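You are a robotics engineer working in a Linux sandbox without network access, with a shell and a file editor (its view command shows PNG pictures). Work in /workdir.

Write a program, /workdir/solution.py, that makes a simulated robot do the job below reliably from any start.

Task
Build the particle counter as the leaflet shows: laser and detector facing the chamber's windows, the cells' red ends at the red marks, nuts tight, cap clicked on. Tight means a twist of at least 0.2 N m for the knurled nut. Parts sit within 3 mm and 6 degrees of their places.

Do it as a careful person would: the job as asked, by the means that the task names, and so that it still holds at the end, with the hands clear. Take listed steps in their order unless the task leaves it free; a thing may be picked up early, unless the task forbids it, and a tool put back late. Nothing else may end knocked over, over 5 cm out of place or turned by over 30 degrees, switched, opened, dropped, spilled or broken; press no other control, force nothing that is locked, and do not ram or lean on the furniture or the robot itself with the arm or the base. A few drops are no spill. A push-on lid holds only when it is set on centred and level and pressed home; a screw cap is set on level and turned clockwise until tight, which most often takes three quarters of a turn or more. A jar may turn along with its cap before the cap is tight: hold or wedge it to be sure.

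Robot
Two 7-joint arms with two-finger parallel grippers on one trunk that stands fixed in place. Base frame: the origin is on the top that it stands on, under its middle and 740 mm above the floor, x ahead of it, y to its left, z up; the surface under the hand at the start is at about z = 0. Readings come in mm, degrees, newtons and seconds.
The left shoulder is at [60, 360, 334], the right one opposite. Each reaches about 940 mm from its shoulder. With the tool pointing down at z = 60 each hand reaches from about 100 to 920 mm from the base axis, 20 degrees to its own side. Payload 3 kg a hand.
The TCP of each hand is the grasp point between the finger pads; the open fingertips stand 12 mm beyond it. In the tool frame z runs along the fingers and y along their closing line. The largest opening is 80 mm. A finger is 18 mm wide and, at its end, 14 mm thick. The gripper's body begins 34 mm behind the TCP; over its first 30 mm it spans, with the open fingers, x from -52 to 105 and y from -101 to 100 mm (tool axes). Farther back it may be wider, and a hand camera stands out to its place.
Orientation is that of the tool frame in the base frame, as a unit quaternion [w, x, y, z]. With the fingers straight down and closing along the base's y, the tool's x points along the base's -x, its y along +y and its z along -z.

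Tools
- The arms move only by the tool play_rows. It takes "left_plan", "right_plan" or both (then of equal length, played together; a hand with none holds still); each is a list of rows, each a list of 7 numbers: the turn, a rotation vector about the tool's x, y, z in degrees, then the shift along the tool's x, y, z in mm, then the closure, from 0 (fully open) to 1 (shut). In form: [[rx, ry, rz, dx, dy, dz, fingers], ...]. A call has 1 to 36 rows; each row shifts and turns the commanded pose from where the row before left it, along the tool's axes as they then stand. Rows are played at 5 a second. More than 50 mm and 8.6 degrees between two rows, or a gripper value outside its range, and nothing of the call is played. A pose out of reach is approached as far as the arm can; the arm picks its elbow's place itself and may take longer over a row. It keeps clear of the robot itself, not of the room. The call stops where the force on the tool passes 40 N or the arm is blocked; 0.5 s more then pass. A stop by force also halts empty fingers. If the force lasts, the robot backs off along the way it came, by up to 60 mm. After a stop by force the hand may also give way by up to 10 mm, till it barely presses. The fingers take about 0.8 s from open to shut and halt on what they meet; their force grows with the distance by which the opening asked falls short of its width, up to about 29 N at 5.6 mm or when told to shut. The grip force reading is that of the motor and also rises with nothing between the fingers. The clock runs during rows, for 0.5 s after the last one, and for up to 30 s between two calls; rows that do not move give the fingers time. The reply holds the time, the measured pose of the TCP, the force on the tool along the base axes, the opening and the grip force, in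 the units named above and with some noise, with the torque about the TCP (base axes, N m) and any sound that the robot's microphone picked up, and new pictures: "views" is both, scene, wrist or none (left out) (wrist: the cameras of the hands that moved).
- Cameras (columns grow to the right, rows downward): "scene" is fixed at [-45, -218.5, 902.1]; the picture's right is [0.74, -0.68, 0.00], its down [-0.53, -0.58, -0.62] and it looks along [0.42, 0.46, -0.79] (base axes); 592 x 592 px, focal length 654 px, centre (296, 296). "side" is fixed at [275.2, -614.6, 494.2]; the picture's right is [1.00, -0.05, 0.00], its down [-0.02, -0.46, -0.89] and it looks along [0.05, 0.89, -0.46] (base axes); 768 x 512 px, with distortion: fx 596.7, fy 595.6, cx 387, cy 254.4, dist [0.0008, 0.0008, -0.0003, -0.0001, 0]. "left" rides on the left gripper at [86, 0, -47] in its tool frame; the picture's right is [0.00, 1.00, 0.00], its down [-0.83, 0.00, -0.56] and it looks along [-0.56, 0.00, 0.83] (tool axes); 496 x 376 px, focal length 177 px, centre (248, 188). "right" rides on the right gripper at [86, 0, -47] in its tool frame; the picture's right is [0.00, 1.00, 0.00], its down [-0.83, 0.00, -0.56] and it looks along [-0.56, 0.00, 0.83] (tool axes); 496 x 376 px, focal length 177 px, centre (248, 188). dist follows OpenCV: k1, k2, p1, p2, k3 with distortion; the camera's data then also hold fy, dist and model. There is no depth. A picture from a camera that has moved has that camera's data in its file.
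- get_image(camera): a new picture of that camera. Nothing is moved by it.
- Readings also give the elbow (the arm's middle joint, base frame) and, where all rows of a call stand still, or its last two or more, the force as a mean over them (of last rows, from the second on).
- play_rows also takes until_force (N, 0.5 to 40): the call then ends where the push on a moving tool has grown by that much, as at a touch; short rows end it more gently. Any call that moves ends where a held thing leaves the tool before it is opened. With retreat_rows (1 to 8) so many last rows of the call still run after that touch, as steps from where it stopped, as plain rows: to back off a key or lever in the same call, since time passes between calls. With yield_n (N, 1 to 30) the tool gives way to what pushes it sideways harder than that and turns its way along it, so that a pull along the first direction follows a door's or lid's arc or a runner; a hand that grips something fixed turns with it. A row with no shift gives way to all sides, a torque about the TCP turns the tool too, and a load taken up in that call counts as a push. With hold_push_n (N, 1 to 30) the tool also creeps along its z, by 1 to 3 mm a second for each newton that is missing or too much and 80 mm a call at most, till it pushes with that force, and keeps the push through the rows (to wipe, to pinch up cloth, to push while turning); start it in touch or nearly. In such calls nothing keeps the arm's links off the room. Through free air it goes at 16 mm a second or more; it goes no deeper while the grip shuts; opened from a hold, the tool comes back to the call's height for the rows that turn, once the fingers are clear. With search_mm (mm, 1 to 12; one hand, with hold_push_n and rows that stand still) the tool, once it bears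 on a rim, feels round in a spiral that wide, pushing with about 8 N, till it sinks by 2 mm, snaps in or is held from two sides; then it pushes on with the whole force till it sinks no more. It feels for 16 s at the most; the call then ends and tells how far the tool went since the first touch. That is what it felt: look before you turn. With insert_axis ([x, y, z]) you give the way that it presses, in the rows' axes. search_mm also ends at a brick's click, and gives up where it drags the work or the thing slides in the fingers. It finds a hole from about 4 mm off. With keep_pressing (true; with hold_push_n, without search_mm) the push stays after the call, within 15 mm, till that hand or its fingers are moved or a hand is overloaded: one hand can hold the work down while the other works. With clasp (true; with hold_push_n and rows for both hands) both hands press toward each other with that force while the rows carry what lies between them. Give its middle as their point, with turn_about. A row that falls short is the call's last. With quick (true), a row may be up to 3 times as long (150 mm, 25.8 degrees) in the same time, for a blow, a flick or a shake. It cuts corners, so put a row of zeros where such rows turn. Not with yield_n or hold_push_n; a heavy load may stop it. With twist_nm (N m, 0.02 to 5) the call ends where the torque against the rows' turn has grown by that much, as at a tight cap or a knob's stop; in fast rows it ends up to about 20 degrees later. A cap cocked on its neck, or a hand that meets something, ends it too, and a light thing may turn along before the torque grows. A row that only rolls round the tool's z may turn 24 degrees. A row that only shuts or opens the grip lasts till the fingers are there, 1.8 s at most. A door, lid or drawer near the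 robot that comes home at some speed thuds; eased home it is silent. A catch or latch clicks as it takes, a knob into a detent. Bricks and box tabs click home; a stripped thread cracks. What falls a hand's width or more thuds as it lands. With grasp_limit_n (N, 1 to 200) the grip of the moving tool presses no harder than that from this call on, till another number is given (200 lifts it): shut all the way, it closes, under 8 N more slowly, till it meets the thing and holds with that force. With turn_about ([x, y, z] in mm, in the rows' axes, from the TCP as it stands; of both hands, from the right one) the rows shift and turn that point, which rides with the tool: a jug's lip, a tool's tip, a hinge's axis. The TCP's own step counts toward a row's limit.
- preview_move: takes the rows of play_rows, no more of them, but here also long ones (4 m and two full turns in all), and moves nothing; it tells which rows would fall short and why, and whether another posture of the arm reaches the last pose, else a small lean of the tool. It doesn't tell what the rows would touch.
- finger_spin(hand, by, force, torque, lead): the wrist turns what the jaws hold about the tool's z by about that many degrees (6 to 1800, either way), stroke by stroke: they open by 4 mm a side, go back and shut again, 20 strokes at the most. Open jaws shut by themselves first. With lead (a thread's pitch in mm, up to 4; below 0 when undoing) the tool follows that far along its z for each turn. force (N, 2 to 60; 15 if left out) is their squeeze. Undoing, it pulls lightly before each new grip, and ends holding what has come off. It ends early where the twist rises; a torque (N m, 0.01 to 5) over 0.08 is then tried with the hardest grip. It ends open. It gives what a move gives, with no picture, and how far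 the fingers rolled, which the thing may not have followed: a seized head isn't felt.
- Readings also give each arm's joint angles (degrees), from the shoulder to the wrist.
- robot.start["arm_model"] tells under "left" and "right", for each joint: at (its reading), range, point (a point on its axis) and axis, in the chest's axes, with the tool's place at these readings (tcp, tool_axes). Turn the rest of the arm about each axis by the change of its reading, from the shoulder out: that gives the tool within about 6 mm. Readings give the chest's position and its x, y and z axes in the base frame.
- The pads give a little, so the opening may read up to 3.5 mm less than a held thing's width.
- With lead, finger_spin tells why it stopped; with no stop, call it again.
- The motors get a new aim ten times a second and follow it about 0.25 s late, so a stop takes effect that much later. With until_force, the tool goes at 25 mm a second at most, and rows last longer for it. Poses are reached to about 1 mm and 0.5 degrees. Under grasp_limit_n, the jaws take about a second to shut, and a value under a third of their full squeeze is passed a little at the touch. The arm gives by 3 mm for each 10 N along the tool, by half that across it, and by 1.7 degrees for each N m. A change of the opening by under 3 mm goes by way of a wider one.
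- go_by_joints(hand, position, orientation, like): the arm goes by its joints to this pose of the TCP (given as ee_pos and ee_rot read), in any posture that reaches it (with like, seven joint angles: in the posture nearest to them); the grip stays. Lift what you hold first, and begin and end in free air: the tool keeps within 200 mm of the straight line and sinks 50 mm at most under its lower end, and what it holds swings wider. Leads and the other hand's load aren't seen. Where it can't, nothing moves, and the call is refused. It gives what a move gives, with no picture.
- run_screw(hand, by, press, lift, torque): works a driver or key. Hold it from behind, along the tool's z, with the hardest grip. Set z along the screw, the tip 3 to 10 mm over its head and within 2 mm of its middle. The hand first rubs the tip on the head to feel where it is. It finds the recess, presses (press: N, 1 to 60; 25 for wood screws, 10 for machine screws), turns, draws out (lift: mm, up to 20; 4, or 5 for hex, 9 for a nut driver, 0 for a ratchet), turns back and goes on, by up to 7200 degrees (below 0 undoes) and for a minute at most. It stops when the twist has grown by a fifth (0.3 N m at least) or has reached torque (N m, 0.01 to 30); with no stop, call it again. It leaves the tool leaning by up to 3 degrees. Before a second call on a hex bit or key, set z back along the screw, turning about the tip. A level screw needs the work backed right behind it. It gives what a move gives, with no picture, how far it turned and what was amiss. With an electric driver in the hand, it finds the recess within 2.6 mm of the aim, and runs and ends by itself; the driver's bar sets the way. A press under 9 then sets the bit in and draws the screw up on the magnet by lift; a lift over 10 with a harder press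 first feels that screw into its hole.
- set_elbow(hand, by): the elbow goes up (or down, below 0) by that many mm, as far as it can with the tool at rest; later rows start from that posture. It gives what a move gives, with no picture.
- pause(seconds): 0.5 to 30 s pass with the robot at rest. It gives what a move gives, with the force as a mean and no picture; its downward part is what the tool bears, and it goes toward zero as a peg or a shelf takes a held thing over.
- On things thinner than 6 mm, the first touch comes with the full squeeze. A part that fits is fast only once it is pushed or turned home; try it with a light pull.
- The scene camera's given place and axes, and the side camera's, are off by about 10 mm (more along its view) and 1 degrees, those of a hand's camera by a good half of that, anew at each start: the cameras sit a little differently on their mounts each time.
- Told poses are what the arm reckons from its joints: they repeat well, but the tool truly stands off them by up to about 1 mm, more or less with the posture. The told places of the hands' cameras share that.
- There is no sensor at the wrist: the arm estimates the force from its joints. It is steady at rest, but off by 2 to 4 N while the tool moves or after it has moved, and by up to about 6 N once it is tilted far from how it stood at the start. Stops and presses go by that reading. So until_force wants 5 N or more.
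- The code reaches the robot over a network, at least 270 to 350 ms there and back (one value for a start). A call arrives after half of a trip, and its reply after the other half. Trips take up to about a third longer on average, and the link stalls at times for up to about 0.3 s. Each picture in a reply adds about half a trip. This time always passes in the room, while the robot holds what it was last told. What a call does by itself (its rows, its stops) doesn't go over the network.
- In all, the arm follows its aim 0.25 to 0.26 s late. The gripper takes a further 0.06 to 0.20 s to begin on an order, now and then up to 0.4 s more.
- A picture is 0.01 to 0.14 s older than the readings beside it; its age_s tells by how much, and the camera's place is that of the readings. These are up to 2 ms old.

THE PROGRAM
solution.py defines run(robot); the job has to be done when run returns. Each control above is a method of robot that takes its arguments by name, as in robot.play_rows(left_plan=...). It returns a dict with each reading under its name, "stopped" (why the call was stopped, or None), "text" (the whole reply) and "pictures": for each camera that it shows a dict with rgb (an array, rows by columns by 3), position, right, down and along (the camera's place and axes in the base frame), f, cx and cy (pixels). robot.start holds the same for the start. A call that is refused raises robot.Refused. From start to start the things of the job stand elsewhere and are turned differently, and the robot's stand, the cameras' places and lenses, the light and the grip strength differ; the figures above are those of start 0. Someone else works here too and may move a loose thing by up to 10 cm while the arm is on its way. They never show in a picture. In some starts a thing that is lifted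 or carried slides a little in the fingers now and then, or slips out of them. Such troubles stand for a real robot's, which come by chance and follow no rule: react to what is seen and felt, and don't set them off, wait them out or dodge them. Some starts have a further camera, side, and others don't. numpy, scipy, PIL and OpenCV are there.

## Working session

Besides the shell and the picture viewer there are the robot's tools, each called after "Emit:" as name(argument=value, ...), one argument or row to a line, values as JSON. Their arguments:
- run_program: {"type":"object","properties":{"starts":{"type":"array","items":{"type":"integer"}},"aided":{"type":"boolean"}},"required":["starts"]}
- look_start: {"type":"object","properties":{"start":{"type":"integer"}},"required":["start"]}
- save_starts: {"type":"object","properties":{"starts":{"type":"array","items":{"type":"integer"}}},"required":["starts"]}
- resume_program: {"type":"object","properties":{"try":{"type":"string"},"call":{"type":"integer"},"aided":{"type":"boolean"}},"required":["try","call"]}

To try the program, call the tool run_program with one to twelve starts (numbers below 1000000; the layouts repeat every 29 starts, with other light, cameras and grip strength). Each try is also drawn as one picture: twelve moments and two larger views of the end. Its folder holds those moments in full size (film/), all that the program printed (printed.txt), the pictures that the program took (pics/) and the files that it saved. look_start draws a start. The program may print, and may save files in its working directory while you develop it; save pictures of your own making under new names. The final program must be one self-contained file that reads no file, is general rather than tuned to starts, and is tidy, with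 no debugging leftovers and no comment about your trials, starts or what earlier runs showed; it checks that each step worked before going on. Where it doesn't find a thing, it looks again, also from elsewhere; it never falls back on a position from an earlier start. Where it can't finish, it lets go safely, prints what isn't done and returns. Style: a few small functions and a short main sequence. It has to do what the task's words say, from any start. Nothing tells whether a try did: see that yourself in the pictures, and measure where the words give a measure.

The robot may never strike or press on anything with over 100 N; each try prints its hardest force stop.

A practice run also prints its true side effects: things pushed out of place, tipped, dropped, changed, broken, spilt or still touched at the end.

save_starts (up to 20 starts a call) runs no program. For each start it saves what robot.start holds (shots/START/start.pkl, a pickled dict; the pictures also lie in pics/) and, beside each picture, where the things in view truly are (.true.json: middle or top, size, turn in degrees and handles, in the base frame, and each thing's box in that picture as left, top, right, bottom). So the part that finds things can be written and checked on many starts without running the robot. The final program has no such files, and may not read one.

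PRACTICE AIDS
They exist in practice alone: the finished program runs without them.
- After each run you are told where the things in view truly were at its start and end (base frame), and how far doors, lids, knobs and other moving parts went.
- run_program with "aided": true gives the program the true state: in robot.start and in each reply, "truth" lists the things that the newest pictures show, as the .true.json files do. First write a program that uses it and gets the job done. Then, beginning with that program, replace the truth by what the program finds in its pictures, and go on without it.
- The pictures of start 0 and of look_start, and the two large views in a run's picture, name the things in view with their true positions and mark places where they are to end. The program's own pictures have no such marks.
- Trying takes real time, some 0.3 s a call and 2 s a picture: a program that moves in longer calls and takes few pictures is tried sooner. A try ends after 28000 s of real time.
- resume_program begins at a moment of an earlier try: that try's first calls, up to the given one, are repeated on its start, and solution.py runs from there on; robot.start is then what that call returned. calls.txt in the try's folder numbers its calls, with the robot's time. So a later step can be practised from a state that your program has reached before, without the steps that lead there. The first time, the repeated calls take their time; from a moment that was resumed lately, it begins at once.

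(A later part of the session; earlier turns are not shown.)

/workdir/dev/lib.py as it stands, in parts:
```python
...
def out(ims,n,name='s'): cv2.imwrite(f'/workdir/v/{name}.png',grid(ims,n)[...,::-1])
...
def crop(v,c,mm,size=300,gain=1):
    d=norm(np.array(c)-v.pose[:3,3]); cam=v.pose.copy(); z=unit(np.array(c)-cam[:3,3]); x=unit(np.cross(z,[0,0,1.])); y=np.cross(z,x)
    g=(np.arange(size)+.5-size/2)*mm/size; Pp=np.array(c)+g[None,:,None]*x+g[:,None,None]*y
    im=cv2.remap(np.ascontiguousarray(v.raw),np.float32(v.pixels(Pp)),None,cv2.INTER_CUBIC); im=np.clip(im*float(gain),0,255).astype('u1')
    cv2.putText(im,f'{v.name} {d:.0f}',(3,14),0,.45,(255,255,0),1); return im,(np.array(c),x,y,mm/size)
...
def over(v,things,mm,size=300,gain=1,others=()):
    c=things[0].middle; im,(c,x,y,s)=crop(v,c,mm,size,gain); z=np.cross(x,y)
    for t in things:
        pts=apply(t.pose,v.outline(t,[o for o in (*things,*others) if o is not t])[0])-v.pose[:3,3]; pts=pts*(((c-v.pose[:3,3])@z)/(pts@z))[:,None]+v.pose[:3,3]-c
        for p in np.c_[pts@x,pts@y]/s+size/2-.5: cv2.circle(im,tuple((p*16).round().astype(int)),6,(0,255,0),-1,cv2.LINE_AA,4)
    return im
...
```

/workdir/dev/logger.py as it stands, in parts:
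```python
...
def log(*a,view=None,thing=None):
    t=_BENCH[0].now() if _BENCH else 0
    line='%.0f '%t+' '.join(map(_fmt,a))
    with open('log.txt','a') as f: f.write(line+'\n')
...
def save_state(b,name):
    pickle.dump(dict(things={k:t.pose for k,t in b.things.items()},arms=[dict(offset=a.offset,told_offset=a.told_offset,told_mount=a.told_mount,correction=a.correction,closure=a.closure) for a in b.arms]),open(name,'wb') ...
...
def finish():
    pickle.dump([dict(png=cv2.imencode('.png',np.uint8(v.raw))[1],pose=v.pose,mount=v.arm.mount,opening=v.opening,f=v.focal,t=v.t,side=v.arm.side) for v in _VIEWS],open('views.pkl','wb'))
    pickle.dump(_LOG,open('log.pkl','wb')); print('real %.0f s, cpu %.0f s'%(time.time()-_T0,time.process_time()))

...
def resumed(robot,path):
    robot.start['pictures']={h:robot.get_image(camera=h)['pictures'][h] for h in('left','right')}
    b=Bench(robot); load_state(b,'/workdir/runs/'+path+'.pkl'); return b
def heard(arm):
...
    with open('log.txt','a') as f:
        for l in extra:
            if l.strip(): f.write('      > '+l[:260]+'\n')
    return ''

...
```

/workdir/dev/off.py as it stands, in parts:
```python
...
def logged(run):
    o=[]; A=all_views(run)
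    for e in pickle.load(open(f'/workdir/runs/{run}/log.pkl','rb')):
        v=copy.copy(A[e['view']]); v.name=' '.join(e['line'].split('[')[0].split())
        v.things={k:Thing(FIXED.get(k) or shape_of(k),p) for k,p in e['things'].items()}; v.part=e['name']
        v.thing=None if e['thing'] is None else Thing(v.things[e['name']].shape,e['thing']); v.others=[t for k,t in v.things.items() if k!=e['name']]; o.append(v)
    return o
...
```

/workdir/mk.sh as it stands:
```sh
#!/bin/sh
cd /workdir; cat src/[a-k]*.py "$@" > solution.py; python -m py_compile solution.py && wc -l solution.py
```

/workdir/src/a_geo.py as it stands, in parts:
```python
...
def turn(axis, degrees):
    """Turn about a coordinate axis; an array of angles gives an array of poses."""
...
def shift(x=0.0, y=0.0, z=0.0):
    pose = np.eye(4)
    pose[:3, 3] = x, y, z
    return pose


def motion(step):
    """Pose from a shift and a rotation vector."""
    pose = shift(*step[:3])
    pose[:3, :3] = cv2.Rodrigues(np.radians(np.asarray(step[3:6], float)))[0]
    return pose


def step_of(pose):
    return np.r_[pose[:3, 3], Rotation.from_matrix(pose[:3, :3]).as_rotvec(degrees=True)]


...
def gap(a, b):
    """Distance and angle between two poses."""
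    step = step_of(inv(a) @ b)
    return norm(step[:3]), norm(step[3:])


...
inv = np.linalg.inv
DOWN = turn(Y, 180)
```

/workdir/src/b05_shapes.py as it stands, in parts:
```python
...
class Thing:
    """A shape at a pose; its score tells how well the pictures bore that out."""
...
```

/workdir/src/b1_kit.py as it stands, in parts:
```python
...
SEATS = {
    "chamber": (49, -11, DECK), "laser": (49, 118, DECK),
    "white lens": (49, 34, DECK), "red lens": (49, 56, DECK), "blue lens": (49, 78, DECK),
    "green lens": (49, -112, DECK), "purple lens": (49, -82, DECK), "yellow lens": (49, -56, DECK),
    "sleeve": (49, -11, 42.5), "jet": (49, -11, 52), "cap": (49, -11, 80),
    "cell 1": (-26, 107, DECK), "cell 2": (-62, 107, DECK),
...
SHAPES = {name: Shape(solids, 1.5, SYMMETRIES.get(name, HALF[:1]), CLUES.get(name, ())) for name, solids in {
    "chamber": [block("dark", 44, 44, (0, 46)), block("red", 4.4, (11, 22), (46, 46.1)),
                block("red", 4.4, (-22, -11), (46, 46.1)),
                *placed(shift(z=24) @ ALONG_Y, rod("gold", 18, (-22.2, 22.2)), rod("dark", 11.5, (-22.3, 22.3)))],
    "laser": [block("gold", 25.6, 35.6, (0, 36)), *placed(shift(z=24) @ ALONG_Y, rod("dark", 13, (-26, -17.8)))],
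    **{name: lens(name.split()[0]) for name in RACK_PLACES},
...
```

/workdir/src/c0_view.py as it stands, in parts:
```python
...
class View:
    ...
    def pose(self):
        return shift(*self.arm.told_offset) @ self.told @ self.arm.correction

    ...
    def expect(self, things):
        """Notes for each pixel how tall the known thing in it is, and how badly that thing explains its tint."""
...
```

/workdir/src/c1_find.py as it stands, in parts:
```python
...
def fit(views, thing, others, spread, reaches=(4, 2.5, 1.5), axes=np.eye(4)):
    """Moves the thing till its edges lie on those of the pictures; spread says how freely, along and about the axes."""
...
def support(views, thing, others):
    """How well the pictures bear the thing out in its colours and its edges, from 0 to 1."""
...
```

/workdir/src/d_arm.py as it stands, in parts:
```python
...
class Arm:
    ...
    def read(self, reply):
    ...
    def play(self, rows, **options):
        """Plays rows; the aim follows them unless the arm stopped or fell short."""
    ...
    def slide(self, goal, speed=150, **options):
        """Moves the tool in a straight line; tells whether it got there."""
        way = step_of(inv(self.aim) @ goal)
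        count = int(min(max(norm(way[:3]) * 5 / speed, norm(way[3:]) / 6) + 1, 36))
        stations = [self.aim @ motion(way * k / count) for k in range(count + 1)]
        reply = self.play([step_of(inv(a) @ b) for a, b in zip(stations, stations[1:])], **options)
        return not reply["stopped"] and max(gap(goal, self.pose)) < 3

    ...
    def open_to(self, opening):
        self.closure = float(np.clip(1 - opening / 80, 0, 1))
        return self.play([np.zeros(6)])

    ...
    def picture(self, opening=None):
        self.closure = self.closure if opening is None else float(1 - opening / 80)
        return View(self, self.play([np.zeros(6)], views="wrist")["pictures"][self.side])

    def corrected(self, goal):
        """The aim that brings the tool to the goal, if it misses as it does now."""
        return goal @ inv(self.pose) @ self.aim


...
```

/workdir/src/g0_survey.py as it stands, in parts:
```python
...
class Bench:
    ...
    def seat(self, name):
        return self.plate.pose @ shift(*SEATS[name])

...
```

```bash
cd /workdir; cat dev/logger.py dev/main1.py dev/main2.py dev/main_survey.py dev/off.py dev/lib.py dev/t9.py dev/L
```

```text
import re,pickle,time,traceback
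np.set_printoptions(suppress=True,linewidth=200)
_LOG=[]; _T0=time.time()
def _fmt(a):
    if isinstance(a,(np.ndarray,list,tuple)) and len(a) and not isinstance(a[0],str): return '['+' '.join('%.1f'%x for x in np.ravel(a))+']'
    if isinstance(a,(float,np.floating)): return '%.2f'%a
    return re.sub(r'stopped in row \d+ \(\w+ hand\): ','',str(a)).replace('the force on the tool changed by as much as was asked','F')[:40].split(';')[0]
_BENCH=[]
def log(*a,view=None,thing=None):
    t=_BENCH[0].now() if _BENCH else 0
    line='%.0f '%t+' '.join(map(_fmt,a))
    with open('log.txt','a') as f: f.write(line+'\n')
    if view is not None: _LOG.append(dict(line=line,view=_VIEWS.index(view),name=a[0],thing=None if thing is None else thing.pose,things={k:t.pose for k,t in _BENCH[0].things.items()}))
_vi=View.__init__
_VIEWS=[]
def _init(self,arm,picture): _vi(self,arm,picture); self.raw=picture['rgb']; self.t=arm.reply['t']; _VIEWS.append(self)
View.__init__=_init
Bench.now=lambda self:max(a.reply['t'] for a in self.arms)
_bi=Bench.__init__
def _binit(self,robot): _bi(self,robot); _BENCH[:]=[self]
Bench.__init__=_binit
def save_state(b,name):
    pickle.dump(dict(things={k:t.pose for k,t in b.things.items()},arms=[dict(offset=a.offset,told_offset=a.told_offset,told_mount=a.told_mount,correction=a.correction,closure=a.closure) for a in b.arms]),open(name,'wb'))
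def load_state(b,name):
    S=pickle.load(open(name,'rb')); sh=dict(rack=RACK,leaflet=LEAFLET,neighbour=NEXT_KIT); b.plate.pose=S['things']['plate']; b.things['plate']=b.plate
    for k,p in S['things'].items():
        if k not in b.things: b.things[k]=Thing(sh.get(k) or shape_of(k),p)
    for a,d in zip(b.arms,S['arms']): a.__dict__.update(d); a.read(a.robot.start); a.aim=a.pose
def finish():
    pickle.dump([dict(png=cv2.imencode('.png',np.uint8(v.raw))[1],pose=v.pose,mount=v.arm.mount,opening=v.opening,f=v.focal,t=v.t,side=v.arm.side) for v in _VIEWS],open('views.pkl','wb'))
    pickle.dump(_LOG,open('log.pkl','wb')); print('real %.0f s, cpu %.0f s'%(time.time()-_T0,time.process_time()))

_sw=Arm.swing
def _swing(self,joints,pose):
    j0=self.joints; res='ok'
    try: _sw(self,joints,pose)
    except self.robot.Refused as e: res='refused '+str(e)[:40].replace(' ','_'); raise
    except Trouble: res='stopped'; log('STOPPED',self.side,j0.round(),joints.round(),self.joints.round()); heard(self); raise
    finally:
        with open('swings.txt','a') as f: f.write(' '.join([self.side]+['%.1f'%x for x in np.r_[j0,joints,self.joints]]+[res])+'\n')
Arm.swing=_swing
def resumed(robot,path):
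    robot.start['pictures']={h:robot.get_image(camera=h)['pictures'][h] for h in('left','right')}
    b=Bench(robot); load_state(b,'/workdir/runs/'+path+'.pkl'); return b
def heard(arm):
    extra=[l for l in arm.reply['text'].split('\n') if not l.startswith(('t:','left_','right_','chest','left joints allow','right joints allow')) and 'changed by as much' not in l]
    with open('log.txt','a') as f:
        for l in extra:
            if l.strip(): f.write('      > '+l[:260]+'\n')
    return ''

_fa=Bench.find_all
def _find_all(self,views): _fa(self,views); save_state(self,'found.pkl'); log('found',len(views))
Bench.find_all=_find_all
def run(robot):
    b=Bench(robot); bad=0
    try:
        b.survey(); save_state(b,'survey.pkl'); log('surveyed')
        for name in SEATS: persist(b,clear_away,name)
        for name in list(SEATS)[:18]:
            try:
                persist(b,install,name); robot.pause(seconds=0.5)
                save_state(b,name.replace(' ','')+'.pkl')
            except Trouble as e:
                log(name,'TROUBLE',e); print(name,e); let_go(b); bad+=1
                if bad>1: break
    except Exception: traceback.print_exc(-2)
    finally: finish()
def run(robot):
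    b=resumed(robot,'019_start9/board')
    try:
        FACES['nut']=[((0,0,13),Y,26.7,0,1)]
        name='nut 1'; hold=take(b,name,[b.seat(name)]); arm=hold.arm
        # closing axis along x, camera toward -y
        seat=b.seat(name); T=[p for p in all_variants('nut',[seat])@inv(hold.pose)]
        pose=min(T,key=lambda p:norm(p[:2,0]-(-0.5,-0.86))); room=b.room(arm,name); st,j=room.working_posture(pose); log('pose',pose[:3,3],pose[:3,0],st,j)
        stop=Stop(0,pose,36,j); hold.hover(stop,hand_boxes(30),name); hold.look(); goal=pose@hold.pose
        hold.lower(goal); hold.press(goal,6); save_state(b,'nutset.pkl'); log('set',arm.joints,arm.pose[:3,3]); robot.pause(seconds=0.5)
        for by in (45,180,360):
            r=arm.read(robot.finger_spin(hand=arm.side,by=by,force=15,torque=0.3,lead=1)); log('spin',by,arm.joints,arm.pose[:3,3],arm.pose[:2,0],arm.opening,arm.force,r[arm.side+'_torque']); heard(arm); arm.aim=arm.pose
            arm.closure=1-arm.opening/80; confirm_v=arm.picture(); log(name,'after',view=confirm_v,thing=hold.thing)
        print(list(r))
    except Exception: traceback.print_exc(-2)
    finally: finish()
def run(robot):
    b=Bench(robot)
    try: b.survey(); save_state(b,'survey.pkl')
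    except Exception as e: print(repr(e))
    finally: finish()
exec(open('/workdir/dev/lib.py').read())
import json
for f in sorted(glob.glob('/workdir/src/[f-k]*.py')): exec(compile(open(f).read(),f,'exec'),globals())
class FakeRobot:
    def __init__(s,start): s.start=start
def offline(n):
    """Bench and views of a recorded survey"""
    F=pickle.load(open(f'/workdir/dev/{n}.pkl','rb')); b=Bench(FakeRobot(F['start'])); A={a.side:a for a in b.arms}; V=[]
    for d in F['D']:
        a=A[d['side']]; a.pose=d['pose']; a.opening=d['opening']; v=View(a,d['pic']); v.name=d['name']; v.raw=d['pic']['rgb']; V.append(v)
    b.plate.pose,_=find_plate(V[:2]); first=True
    for a in b.arms[::-1]:
        W=[v for v in V if v.arm is a and v.name[:3]=='cal']; a.align(W); pose=calibrate(a,W,b.plate.pose)
        if first: b.plate.pose=shift(*pose[:2,3])@turn(Z,step_of(pose)[5]); first=False
        a.shift_frame(b.plate.pose[:3,3]-pose[:3,3]); a.joints=PARKED
    b.things.update(plate=b.plate,neighbour=Thing(NEXT_KIT,b.plate.pose))
    b.things['leaflet']=find_leaflet(V[:2],b.plate,b.others())
    return b,V,F['start']['truth']
def mosaic(V,y0,z=8,s=1.0):
    x,y=np.meshgrid(np.arange(680,-20,-s),np.arange(y0+600,y0-600,-s),indexing='ij'); P=np.stack([x,y,0*x+z],-1); best=np.full(x.shape,1e9); im=np.zeros(x.shape+(3,),'u1')
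    for v in V:
        px=v.pixels(P); c,r=np.moveaxis(np.int32(px.clip(0,v.size-1)+.5),-1,0); d=norm(P-v.pose[:3,3]); q=d*(d/v.pose[2,3])**2
        ok=v.inside(px)&(v.tops[r,c]<900)&(q<best); im[ok]=sample(v.raw,px)[ok]; best[ok]=q[ok]
    return im
def with_things(n):
    b,V,tr=offline(n)
    for k,p in pickle.load(open(f'/workdir/dev/{n}_things.pkl','rb')).items():
        if k not in b.things: b.things[k]=Thing(RACK if k=='rack' else shape_of(k),p)
    return b,V,tr
class LogArm:
    told_offset=np.zeros(3); correction=np.eye(4); pose=None
def logged_old(run):
    o=[]
    for e in pickle.load(open(f'/workdir/runs/{run}/log.pkl','rb')):
        a=LogArm(); a.mount=e['mount']; a.opening=e['opening']; P=e['pose']
        v=View(a,dict(rgb=e['rgb'],f=176.6,cx=248,cy=188,position=P[:3,3],right=P[:3,0],down=P[:3,1],along=P[:3,2])); v.raw=e['rgb']; v.name=' '.join(e['line'].split('[')[0].split())
        sh=dict(rack=RACK,leaflet=LEAFLET,neighbour=NEXT_KIT,plate=PLATE,post=POST,left=ARM_FOOT,right=ARM_FOOT)
        v.things={k:Thing(sh.get(k) or shape_of(k),p) for k,p in e['things'].items()}; v.part=e['name']
        v.thing=None if e['thing'] is None else Thing(v.things[e['name']].shape,e['thing']); v.others=[t for k,t in v.things.items() if k!=e['name']]; o.append(v)
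    return o
FIXED=dict(rack=RACK,leaflet=LEAFLET,neighbour=NEXT_KIT,plate=PLATE,post=POST,left=ARM_FOOT,right=ARM_FOOT)
def all_views(run):
    o=[]
    for e in pickle.load(open(f'/workdir/runs/{run}/views.pkl','rb')):
        a=LogArm(); a.mount=e['mount']; a.opening=e['opening']; P=e['pose']; rgb=cv2.imdecode(e['png'],1)
        v=View(a,dict(rgb=rgb,f=e['f'],cx=248,cy=188,position=P[:3,3],right=P[:3,0],down=P[:3,1],along=P[:3,2])); v.raw=rgb; v.t=e['t']; v.name='%.0f'%v.t; o.append(v)
    return o
def logged(run):
    o=[]; A=all_views(run)
    for e in pickle.load(open(f'/workdir/runs/{run}/log.pkl','rb')):
        v=copy.copy(A[e['view']]); v.name=' '.join(e['line'].split('[')[0].split())
        v.things={k:Thing(FIXED.get(k) or shape_of(k),p) for k,p in e['things'].items()}; v.part=e['name']
        v.thing=None if e['thing'] is None else Thing(v.things[e['name']].shape,e['thing']); v.others=[t for k,t in v.things.items() if k!=e['name']]; o.append(v)
    return o
def show(V,n=5,size=300,mm=None,gain=1.2): out([over(v,[v.thing],mm or v.thing.shape.radius*2.2+25,size,gain,v.others) for v in V],n)
def state(run,name,start):
    st=pickle.load(open(f'/workdir/shots/{start%29}/start.pkl','rb')); b=Bench(FakeRobot(st)); S=pickle.load(open(f'/workdir/runs/{run}/{name}.pkl','rb'))
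    sh=dict(rack=RACK,leaflet=LEAFLET,neighbour=NEXT_KIT); b.plate.pose=S['things']['plate']; b.things['plate']=b.plate
    for k,p in S['things'].items():
        if k not in b.things: b.things[k]=Thing(sh.get(k) or shape_of(k),p)
    for a in b.arms: a.joints=PARKED
    return b
def plan_for(b,name): return best_plan([b.room(a,name) for a in b.arms],kind_of(name),b.things[name].pose,[b.plate.pose@shift(*SEATS[name])])
def pic_views(run,start,last):
    """survey views of an old run, from its pics folder"""
    S=pickle.load(open(f'/workdir/runs/{run}/survey.pkl','rb')); o=[]
    for f in sorted(glob.glob(f'/workdir/runs/{run}/pics/*.json')):
        k,side=f.split('/')[-1][:-5].split('_')
        if side not in('left','right') or not 0<int(k)<=last: continue
        d=S['arms'][side=='right']; a=LogArm(); a.told_offset=d['told_offset']; a.correction=d['correction']; a.mount=d['told_mount']@d['correction']; a.opening=80
        p=json.load(open(f)); p['rgb']=cv2.imread(f[:-4]+'png')[...,::-1].copy(); v=View(a,p); v.raw=p['rgb']; v.name=k+side[0]; o.append(v)
    return o
import os; os.environ["OMP_NUM_THREADS"]=os.environ["OPENBLAS_NUM_THREADS"]="1"
import pickle,sys,time,glob
import numpy as np
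np.set_printoptions(suppress=True,linewidth=170,precision=2)
for f in sorted(glob.glob('/workdir/src/*.py')):
    if f.split('/')[-1][0] in 'abcde': exec(compile(open(f).read(),f,'exec'),globals())
def grid(ims,n):
    h=max(i.shape[0] for i in ims); w=max(i.shape[1] for i in ims)
    ims=[np.pad(i,((0,h-i.shape[0]),(0,w-i.shape[1]),(0,0))) for i in ims]
    while len(ims)%n: ims.append(ims[0]*0)
    return np.vstack([np.hstack(ims[k:k+n]) for k in range(0,len(ims),n)])
def out(ims,n,name='s'): cv2.imwrite(f'/workdir/v/{name}.png',grid(ims,n)[...,::-1])
class FakeArm:
    def __init__(s,side):
        s.side=side; s.pose=None; s.told_offset=np.zeros(3); s.correction=np.eye(4); s.opening=80
    @property
    def mount(s): return s.told_mount@s.correction
def load(name):
    """views of a data file, with fake arms"""
    F=pickle.load(open(f'/workdir/dev/{name}.pkl','rb')); arms={h:FakeArm(h) for h in('left','right')}; V=[]
    if 'D' in F: D=F['D']
    else:
        D=[]
        for n,s in F.items():
            w,x,y,z=s['rot']; T=shift(*s['pos']); T[:3,:3]=Rotation.from_quat([x,y,z,w]).as_matrix(); D.append(dict(pic=s['pic'],side=s['h'],pose=T,opening=s['w'],name=n))
    for h,a in arms.items():
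        W=[d for d in D if d['side']==h]
        A=np.vstack([np.c_[camera_pose(d['pic'])[:3,:3],np.eye(3)] for d in W]); b=np.concatenate([d['pose'][:3,3]-d['pic']['position'] for d in W])
        a.bias=np.linalg.lstsq(A,b,rcond=None)[0][3:]; a.told_offset=a.bias.copy()
        a.told_mount=motion(np.mean([step_of(inv(d['pose'])@shift(*a.bias)@camera_pose(d['pic'])) for d in W],0))
    for d in D:
        a=arms[d['side']]; a.opening=d['opening']; v=View(a,d['pic']); v.name=d['name']; v.raw=d['pic']['rgb']; V.append(v)
    return V,arms,F.get('start')
def draw(v,things,others=(),f=3,box=None,matches=False,gain=1,size=None):
    im=cv2.resize(np.clip(v.raw*float(gain),0,255).astype('u1'),None,fx=f,fy=f,interpolation=cv2.INTER_CUBIC); P=[]
    for t in things:
        rest=[o for o in (*things,*others) if o is not t]
        pts,pix,nor,ch=v.outline(t,rest); P.append(pix)
        for p in pix: cv2.circle(im,tuple(((p+.5)*f*16-8).round().astype(int)),8,(0,255,0),-1,cv2.LINE_AA,4)
        if matches:
            _,_,tg,tr=v.match(t,rest,2)
            for p in tg[tr>.3]: cv2.circle(im,tuple(((p+.5)*f*16-8).round().astype(int)),8,(255,0,255),-1,cv2.LINE_AA,4)
    if box:
        c=v.pixels(things[0].middle); c=((c+.5)*f).astype(int); h=int(box*f/2)
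        im=np.pad(im,((h,h),(h,h),(0,0))); c=np.clip(c,0,np.array(im.shape[1::-1])-2*h); im=im[c[1]:c[1]+2*h,c[0]:c[0]+2*h]
    im=np.ascontiguousarray(im[::-1,::-1])
    if size: im=cv2.resize(im,(size,size),interpolation=cv2.INTER_AREA)
    cv2.putText(im,getattr(v,'name',''),(3,14),0,.45,(255,255,0),1); return im
_cache={}
def data(n):
    if n not in _cache:
        V,arms,st=load(n); C=pickle.load(open('/workdir/dev/cal.pkl','rb'))[n]; T0=shift(*C['left'][0][:2,3])
        for h,a in arms.items(): a.correction=C[h][1]; a.told_offset=a.bias+T0[:3,3]-C[h][0][:3,3]
        st=st or pickle.load(open(f'/workdir/shots/{n[1:]}/start.pkl','rb'))
        tr=st.get('truth')
        if tr is None:
            import json; tr={}
            for f in glob.glob(f'/workdir/shots/{n[1:]}/**/*.true.json',recursive=True):
                j=json.load(open(f)); j=j if isinstance(j,list) else j.get('things')
                for t in j: tr[t['name'],tuple(t['centre'])]=t
            tr=list(tr.values())
        _cache[n]=V,T0,tr
    return _cache[n]
def crop(v,c,mm,size=300,gain=1):
    d=norm(np.array(c)-v.pose[:3,3]); cam=v.pose.copy(); z=unit(np.array(c)-cam[:3,3]); x=unit(np.cross(z,[0,0,1.])); y=np.cross(z,x)
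    g=(np.arange(size)+.5-size/2)*mm/size; Pp=np.array(c)+g[None,:,None]*x+g[:,None,None]*y
    im=cv2.remap(np.ascontiguousarray(v.raw),np.float32(v.pixels(Pp)),None,cv2.INTER_CUBIC); im=np.clip(im*float(gain),0,255).astype('u1')
    cv2.putText(im,f'{v.name} {d:.0f}',(3,14),0,.45,(255,255,0),1); return im,(np.array(c),x,y,mm/size)
def nearest(V,c,n,pad=15):
    W=[v for v in V if v.inside(v.pixels(np.array(c,float)),pad) and v.cast([],v.pixels(np.array([c],float)))[1][0]<0]
    return sorted(W,key=lambda v:norm(np.array(c)-v.pose[:3,3]))[:n]
def over(v,things,mm,size=300,gain=1,others=()):
    c=things[0].middle; im,(c,x,y,s)=crop(v,c,mm,size,gain); z=np.cross(x,y)
    for t in things:
        pts=apply(t.pose,v.outline(t,[o for o in (*things,*others) if o is not t])[0])-v.pose[:3,3]; pts=pts*(((c-v.pose[:3,3])@z)/(pts@z))[:,None]+v.pose[:3,3]-c
        for p in np.c_[pts@x,pts@y]/s+size/2-.5: cv2.circle(im,tuple((p*16).round().astype(int)),6,(0,255,0),-1,cv2.LINE_AA,4)
    return im
TN={'chamber':'scattering chamber','laser':'laser module','sleeve':'sheath sleeve','jet':'sample jet','capsule':'exhaust capsule','pump':'air pump','cell':'battery cell','spacer':'spacer sleeve',
 'white lens':'shaping lens','red lens':'aperture plate','blue lens':'focusing lens','green lens':'detector plate','purple lens':'collecting lens','yellow lens':'beam stop'}
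def true_things(tr):
    o=[]
    for n,m in TN.items():
        for t in tr:
            if t['name']==m and not t['tilt']: th=Thing(SHAPES[n],shift(*t['centre'])@turn(Z,t['yaw']+90)@shift(*-SHAPES[n].middle)); th.name=n; o.append(th)
    return o
cv2.setNumThreads(1)
exec(open('/workdir/dev/off.py').read())
for n in sys.argv[1:]:
    b,V,tr=offline(n); t0=time.time(); TT=true_things(tr); txt=[]; ims=[]
    b.find_all(V); pickle.dump({k:t.pose for k,t in b.things.items()},open(f"/workdir/dev/{n}_things.pkl","wb"))
    for name,th in b.things.items():
        if name in('post','left','right','plate','neighbour','leaflet'): continue
        e=[(norm(o.middle-th.middle),th.shape.angle_between(o.pose,th.pose)) for o in TT if o.name==name.rstrip(' 12')]
        if 'lens' in name: continue
        sp=getattr(th,'support',(0,0))
        far=[o.score for o in b.spare.get(name,[]) if norm(o.middle-th.middle)>15 and name[-1]!='1']
        txt.append(f'{name[:4]} {getattr(th,"score",0)*100:.0f}({max(far,default=0)*100:.0f})'+('' if abs(th.pose[2,2])>.9999 else ' T%.0f'%np.degrees(np.arccos(th.pose[2,2])))+(' e%.1f %.0f'%min(e) if e and (min(e)[0]>1.5 or min(e)[1]>4) else ''))
        ims.append(over(closest(V,th.middle,1)[0] if closest(V,th.middle,1) else nearest(V,th.middle,1)[0],[th],2.4*th.shape.radius+15,150,1.2,b.others(name)))
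    print(n,'%.0fs'%(time.time()-t0),' | '.join(txt)); out(ims,10,n)
#!/bin/sh
# L run from to [grep -v pattern]
awk -v a=$2 -v b=$3 '/^[0-9]/{t=$1} t>=a && t<=b' /workdir/runs/$1/log.txt | uniq | grep -v "lifted None\|commanded pose is now\| seat \[\|${4:-zzzz}" | sed 's/-0\.0\b/0/g; s/\b0\.0\b/0/g' | cut -c1-150
```

```bash
cd /workdir; cat > dev/main2.py <<'EOF'
def run(robot):
    b=resumed(robot,'020_start9/nutset')
    arm=b.arms[0]; name='nut 1'
    try:
        def ang(): return np.degrees(np.arctan2(arm.pose[1,1],arm.pose[0,1]))%180
        def say(*a):
            r=arm.reply; log(*a,'ang',ang(),'z',arm.pose[2,3],'w',arm.opening,arm.force,'Tz %.3f'%r['left_torque'][2],r['stopped']); heard(arm)
        say('start'); c=arm.pose[:3,3].copy()
        def at(a,z): return shift(c[0],c[1],z)@turn(Z,a+90)@DOWN
        assert gap(at(ang(),c[2]),arm.pose)[1]<3 or True
        off=0 if gap(at(ang(),c[2]),arm.pose)[1]<10 else 180
        def go(a,z,**o):
            way=step_of(inv(arm.aim)@at(a+off,z)); n=int(abs(way[5])/20)+1; st=[arm.aim@motion(way*k/n) for k in range(n+1)]
            return arm.play([step_of(inv(p)@q) for p,q in zip(st,st[1:])],**o)
        go(122,c[2]-0.3,twist_nm=0.3); say('first')
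        total=28
        for k in range(45):
            arm.open_to(33); go(182,47); 
            if k%3==0: log(name,'after',view=arm.picture(),thing=Thing(SHAPES['nut'],b.seat(name)))
            arm.open_to(0); 
            if k<3: say('shut')
            go(122,46.5,twist_nm=0.3); total+=182-(ang()-90)%180-90; say('turn',int(total))
            if arm.reply['stopped']:
                arm.read(robot.pause(seconds=1)); say('rest'); arm.open_to(33); say('open'); log(name,'after',view=arm.picture(),thing=Thing(SHAPES['nut'],b.seat(name))); break
    except Exception: traceback.print_exc(-2)
    finally: finish()
EOF
./mk.sh dev/logger.py dev/main2.py; tail -5 runs/020_start9/log.txt; sed -n 430,442p runs/020_start9/calls.txt | cut -c1-150
```

```text
1613 solution.py
1079 nut 1 after
1122 spin 360 [16.2 22.8 31.1 143.9 -35.2 19.7 -87.1] [326.5 -1.6 52.8] [1.0 0.2] 79.80 [-0.3 -0.8 -0.1] [0.1 -0.1 -0.1]
      > fingers rolled: 360.0
      > strokes: 4
1124 nut 1 after
430 1042.0 s play_rows
431 1049.5 s go_by_joints
432 1051.9 s go_by_joints
433 1053.0 s play_rows
434 1054.6 s play_rows
435 1057.6 s play_rows
436 1060.5 s play_rows
437 1061.9 s pause
438 1068.0 s finger_spin
439 1069.2 s play_rows
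440 1078.3 s finger_spin
441 1079.4 s play_rows
442 1122.5 s finger_spin
```

Emit:
resume_program(
  try="020_start9",
  call=437,
)

```text
start 9: the program ran to its end; ended at 1077 s after 11 calls; force stops 0; side effects: pc board is still touched; picture: runs/021_start9/film.png
truly, at the start (base frame, mm): focusing lens middle [338.0, 403.0, 31.0], turned -91.0 degrees; aperture plate middle [336.0, 349.0, 31.0], turned -91.0 degrees; shaping lens middle [335.0, 295.0, 31.0], turned -91.0 degrees; beam stop middle [338.0, 430.0, 31.0], turned -91.0 degrees; collecting lens middle [336.0, 322.0, 31.0], turned -91.0 degrees; detector plate middle [337.0, 376.0, 31.0], turned -91.0 degrees; laser module middle [121.0, 163.0, 18.0], turned 77.0 degrees; scattering chamber middle [228.0, 331.0, 23.0], turned -116.0 degrees; sheath sleeve middle [474.0, 95.0, 12.0], turned -27.0 degrees; sample jet middle [255.0, 269.0, 20.0], turned -166.0 degrees; exhaust capsule middle [199.0, -57.0, 28.0], turned -146.0 degrees; air pump middle [551.0, -196.0, 22.0], turned 37.0 degrees; battery cell middle [146.0, -242.0, 9.0], turned 109.0 degrees; battery cell middle [252.0, -129.0, 9.0], turned -131.0 degrees; spacer sleeve middle [150.0, 50.0, 7.0], turned -29.0 degrees; spacer sleeve middle [109.0, 55.0, 7.0], turned -40.0 degrees
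truly, at the end (base frame, mm): focusing lens middle [420.0, 128.0, 29.0], turned -90.0 degrees; aperture plate middle [420.0, 106.0, 29.0], turned -89.0 degrees; shaping lens middle [420.0, 84.0, 29.0], turned -90.0 degrees; beam stop middle [420.0, -6.0, 29.0], turned -89.0 degrees; collecting lens middle [420.0, -32.0, 29.0], turned -89.0 degrees; detector plate middle [420.0, -62.0, 29.0], turned -90.0 degrees; laser module middle [420.0, 164.0, 26.0], turned -91.0 degrees; scattering chamber middle [420.0, 39.0, 31.0], turned -90.0 degrees; sheath sleeve middle [420.0, 38.0, 54.0], turned -27.0 degrees; sample jet middle [420.0, 38.0, 71.0], turned 150.0 degrees; exhaust capsule middle [327.0, 48.0, 36.0], turned -131.0 degrees; air pump middle [327.0, 90.0, 30.0], turned -90.0 degrees; battery cell middle [146.0, -242.0, 9.0], turned 109.0 degrees; battery cell middle [345.0, 157.0, 17.0], turned -90.0 degrees; spacer sleeve middle [327.0, -78.0, 15.0], turned -140.0 degrees; display board middle [327.0, -41.0, 29.0], turned -91.0 degrees
real 64 s, cpu 1 s
```

```bash
cd /workdir; cat runs/021_start9/log.txt | cut -c1-220; cat runs/021_start9/calls.txt | tail -12
```

```text
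1062 start ang 150.26 z 51.27 w 25.20 [-1.5 -1.2 6.3] Tz -0.170 None
1064 first ang 122.05 z 51.17 w 25.20 [0.0 -0.1 5.7] Tz -0.120 None
1068 nut 1 after
1070 shut ang 1.94 z 45.97 w 25.50 [1.0 -0.9 2.1] Tz -0.060 None
1072 turn 70 ang 139.80 z 46.27 w 25.40 [4.4 7.3 3.2] Tz -0.060 the torque grew by the amount asked
      > stopped in row 4 (left hand): the torque grew by the amount asked; the commanded pose is now the measured one
1074 rest ang 139.69 z 46.27 w 25.40 [4.8 7.1 3.1] Tz -0.090 None
1076 open ang 139.54 z 46.27 w 33.20 [-1.5 -0.1 1.1] Tz -0.100 None
1077 nut 1 after
437 1061.9 s pause
438 1062.3 s get_image
439 1062.8 s get_image
440 1064.2 s play_rows
441 1065.7 s play_rows
442 1067.4 s play_rows
443 1068.5 s play_rows
444 1069.9 s play_rows
445 1071.6 s play_rows
446 1073.5 s pause
447 1075.6 s play_rows
448 1076.8 s play_rows
```

```bash
cd /workdir; rm -f v/s.png; cat > dev/t17.py <<'EOF'
exec(open('/workdir/dev/off.py').read())
V=logged('021_start9')
ims=[]
for v in V:
    ims.append(crop(v,v.thing.middle+(0,-10,0),130,520,1.2)[0]); ims.append(over(v,[v.thing,v.things['board']],130,520,1.2,[v.things['plate']]))
out(ims,2)
EOF
python dev/t17.py; ls runs/021_start9/film
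```

```text
00_1029s.png
01_1029s.png
02_1029s.png
03_1029s.png
04_1029s.png
05_1029s.png
06_1077s.png
07_1077s.png
08_1077s.png
09_1077s.png
10_1077s.png
11_1077s.png
```

View /workdir/v/s.png

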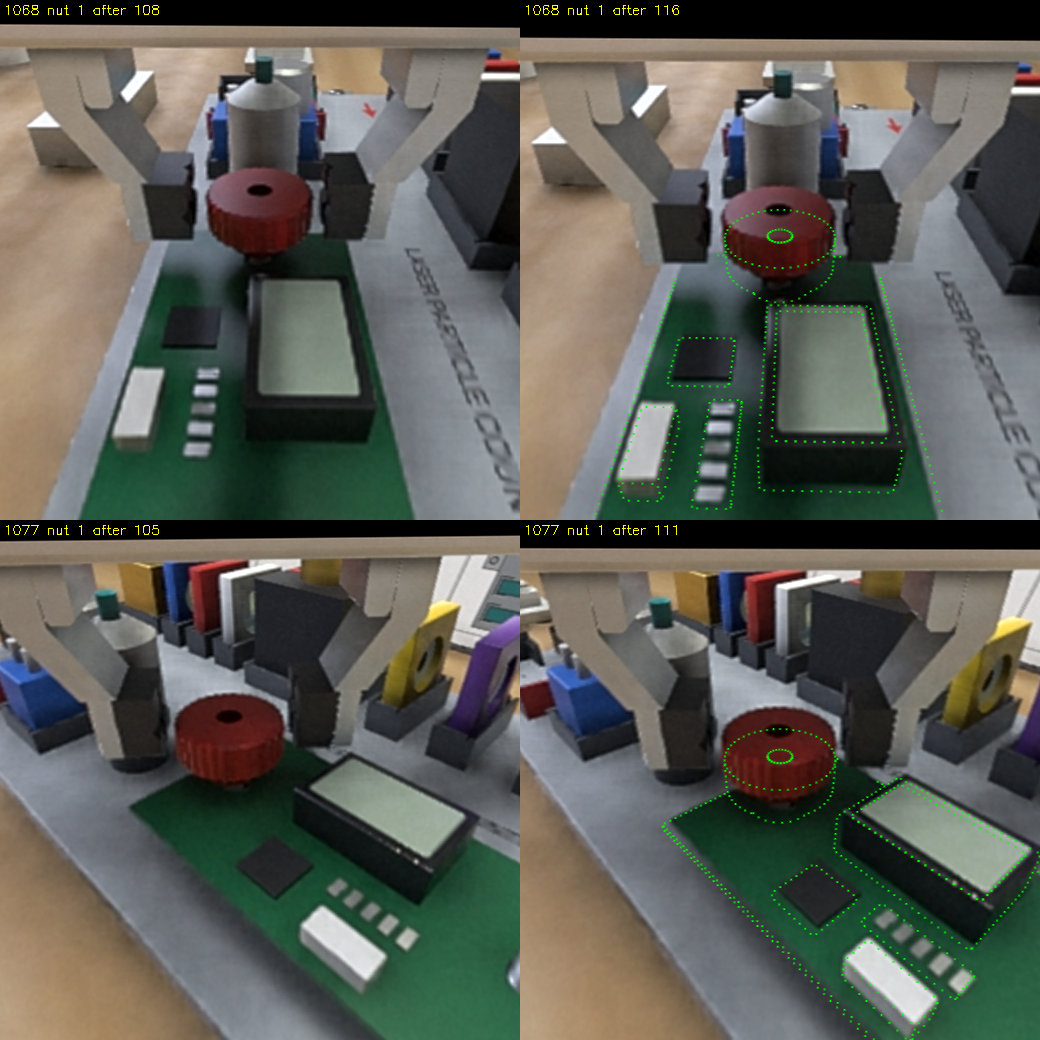

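```bash
cd /workdir; rm -f v/s.png; cat > dev/t17.py <<'EOF'
exec(open('/workdir/dev/off.py').read())
ims=[]
for run in ('020_start9','021_start9'):
  for v in logged(run):
    if 'after' not in v.name: continue
    v.expect([t for k,t in v.things.items() if k!='nut 1'])
    best=[]
    for dz in (0,2,4,6):
        t=Thing(SHAPES['nut'],v.things['plate'].pose@shift(*SEATS['nut 1'])@shift(z=dz)); fit([v],t,v.others,(.4,.4,4,0,0,0)); t.score=support([v],t,v.others); best.append(t)
    t=max(best,key=lambda t:t.score); print(v.name,t.score,(inv(v.things['plate'].pose)@t.pose)[:3,3]); ims.append(over(v,[t],70,300,1.3,v.others))
    bd=Thing(SHAPES['board'],v.things['board'].pose); fit([v],bd,[t]+[o for k,o in v.things.items() if k not in('board','nut 1')],(2,2,2,1,1,1)); print('   board',step_of(inv(v.things['plate'].pose)@bd.pose))
out(ims,5)
EOF
python dev/t17.py; grep -A2 spin runs/020_start9/log.txt | cut -c1-200
```

```text
1069 nut 1 after 0.53710752319567 [-44.17 -51.85  30.09]
   board [-43.68 -89.34  21.7   -0.06   0.6   -0.06]
1079 nut 1 after 0.4950205713016842 [-43.91 -52.18  29.52]
   board [-45.13 -90.34  21.8    0.62  -0.43  -0.13]
1124 nut 1 after 0.5038347058634853 [-43.81 -52.22  28.41]
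   board [-44.92 -90.23  21.75   0.81  -0.38  -0.05]
1068 nut 1 after 0.45034391272012364 [-44.32 -52.18  30.18]
   board [-44.37 -88.83  20.35   0.47   3.39   0.08]
1077 nut 1 after 0.5166987376602225 [-44.26 -51.94  29.98]
   board [-43.36 -90.16  21.66   0.16   1.13  -1.34]
1068 spin 45 [77.7 20.7 -19.7 144.7 23.2 17.2 52.1] [326.3 -1.7 50.0] [-1.0 -0.3] 39.60 [-0.6 -2.4 0.9] [0.1 -0.2 -0.1]
      > fingers rolled: 45.0
      > strokes: 1
--
1078 spin 180 [24.8 21.6 23.6 144.4 -28.8 17.7 -90.4] [326.6 -1.2 49.6] [1.0 0.3] 40.80 [-1.0 -2.5 0.2] [0.2 -0.1 -0.1]
      > fingers rolled: 180.0
      > strokes: 2
--
1122 spin 360 [16.2 22.8 31.1 143.9 -35.2 19.7 -87.1] [326.5 -1.6 52.8] [1.0 0.2] 79.80 [-0.3 -0.8 -0.1] [0.1 -0.1 -0.1]
      > fingers rolled: 360.0
      > strokes: 4
```

View /workdir/v/s.png

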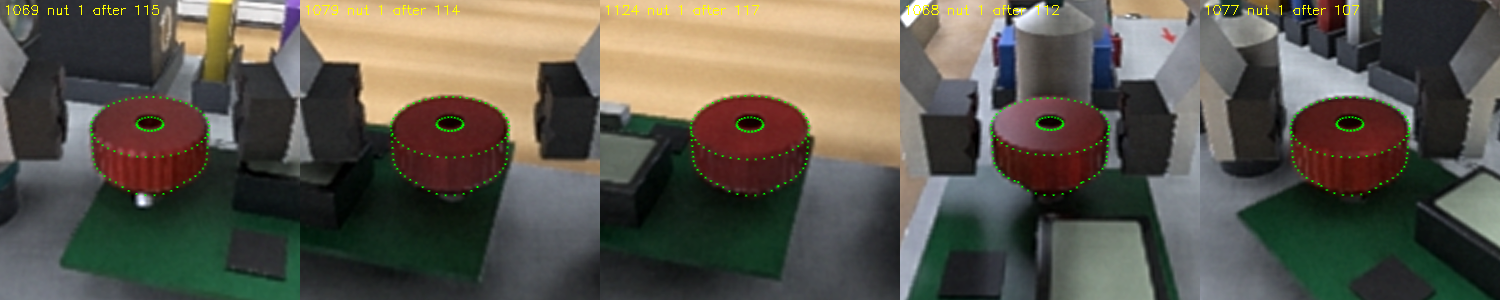

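```bash
cd /workdir; cat > dev/main2.py <<'EOF'
def run(robot):
    b=resumed(robot,'020_start9/nutset')
    arm=b.arms[0]; name='nut 1'
    try:
        def ang(): return (np.degrees(np.arctan2(arm.pose[1,1],arm.pose[0,1]))+90)%180-90
        def say(*a):
            r=arm.reply; log(*a,'ang',ang(),arm.pose[:3,3],'w',arm.opening,arm.force,'Tz %.2f'%r['left_torque'][2],r['stopped'])
        say('start'); c=b.seat(name)[:3,3]
        def at(a,z): return shift(c[0],c[1],z)@turn(Z,a+90)@DOWN
        off=0 if gap(at(ang(),50),arm.pose)[1]<10 else 180
        arm.open_to(33); arm.slide(at(-10+off,110),60); say('up'); log(name,'after',view=arm.picture(),thing=Thing(SHAPES['nut'],b.seat(name)))
        for tw,step in((0.1,22),(0.1,5.5),(0.05,5.5),(0.2,22)):
            arm.slide(at(0+off,110),60); arm.play([np.r_[0,0,0,0,0,step]]*int(22/step),twist_nm=tw); say('air',tw,step)
        arm.slide(arm.corrected(at(4+off,80)),60); arm.slide(arm.corrected(at(4+off,43.5)),25,until_force=10); say('down')
        o=1-33/80
        stroke=[[0,0,0,0,0,0,1],[0,0,11,0,0,0,1],[0,0,11,0,0,0,1],[0,0,0,0,0,0,1],[0,0,0,0,0,0,o],[0,0,-22,0,0,0,o],[0,0,0,0,0,0,o]]
        for k in range(30):
            r=arm.read(robot.play_rows(left_plan=stroke*5,twist_nm=0.3)); say('five',k)
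            if k%6==0: arm.closure=o; log(name,'after',view=arm.picture(),thing=Thing(SHAPES['nut'],b.seat(name)))
            if r['stopped']: heard(arm); break
        arm.aim=arm.pose; save_state(b,'tight.pkl')
        arm.read(robot.pause(seconds=1)); say('rest'); arm.open_to(33); say('open'); log(name,'after',view=arm.picture(),thing=Thing(SHAPES['nut'],b.seat(name)))
        for tw in (0.3,0.3,0.4,0.5):
            arm.slide(at(4+off,43.5)); arm.open_to(0); say('shut'); arm.play([np.r_[0,0,0,0,0,1.5]]*14,twist_nm=tw); say('slow',tw); heard(arm); arm.read(robot.pause(seconds=1)); say('rest'); arm.open_to(33); say('open')
        log(name,'after',view=arm.picture(),thing=Thing(SHAPES['nut'],b.seat(name)))
    except Exception: traceback.print_exc(-2)
    finally: finish()
EOF
./mk.sh dev/logger.py dev/main2.py
```

```text
1614 solution.py
```

Emit:
resume_program(
  try="020_start9",
  call=437,
)

```text
start 9: the program ran to its end; ended at 1394 s after 65 calls; force stops 0; side effects: none; picture: runs/022_start9/film.png
truly, at the start (base frame, mm): focusing lens middle [338.0, 403.0, 31.0], turned -91.0 degrees; aperture plate middle [336.0, 349.0, 31.0], turned -91.0 degrees; shaping lens middle [335.0, 295.0, 31.0], turned -91.0 degrees; beam stop middle [338.0, 430.0, 31.0], turned -91.0 degrees; collecting lens middle [336.0, 322.0, 31.0], turned -91.0 degrees; detector plate middle [337.0, 376.0, 31.0], turned -91.0 degrees; laser module middle [121.0, 163.0, 18.0], turned 77.0 degrees; scattering chamber middle [228.0, 331.0, 23.0], turned -116.0 degrees; sheath sleeve middle [474.0, 95.0, 12.0], turned -27.0 degrees; sample jet middle [255.0, 269.0, 20.0], turned -166.0 degrees; exhaust capsule middle [199.0, -57.0, 28.0], turned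 -146.0 degrees; air pump middle [551.0, -196.0, 22.0], turned 37.0 degrees; battery cell middle [146.0, -242.0, 9.0], turned 109.0 degrees; battery cell middle [252.0, -129.0, 9.0], turned -131.0 degrees; spacer sleeve middle [150.0, 50.0, 7.0], turned -29.0 degrees; spacer sleeve middle [109.0, 55.0, 7.0], turned -40.0 degrees
truly, at the end (base frame, mm): focusing lens middle [420.0, 128.0, 29.0], turned -90.0 degrees; aperture plate middle [420.0, 106.0, 29.0], turned -89.0 degrees; shaping lens middle [420.0, 84.0, 29.0], turned -90.0 degrees; beam stop middle [420.0, -6.0, 29.0], turned -89.0 degrees; collecting lens middle [420.0, -32.0, 29.0], turned -89.0 degrees; detector plate middle [420.0, -62.0, 29.0], turned -90.0 degrees; laser module middle [420.0, 164.0, 26.0], turned -91.0 degrees; scattering chamber middle [420.0, 39.0, 31.0], turned -90.0 degrees; sheath sleeve middle [420.0, 38.0, 54.0], turned -27.0 degrees; sample jet middle [420.0, 38.0, 71.0], turned 150.0 degrees; exhaust capsule middle [327.0, 48.0, 36.0], turned -131.0 degrees; air pump middle [327.0, 90.0, 30.0], turned -90.0 degrees; battery cell middle [146.0, -242.0, 9.0], turned 109.0 degrees; battery cell middle [345.0, 157.0, 17.0], turned -90.0 degrees; spacer sleeve middle [327.0, -78.0, 15.0], turned -139.0 degrees; display board middle [326.0, -39.0, 28.0], turned -90.0 degrees
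real 486 s, cpu 1 s
```

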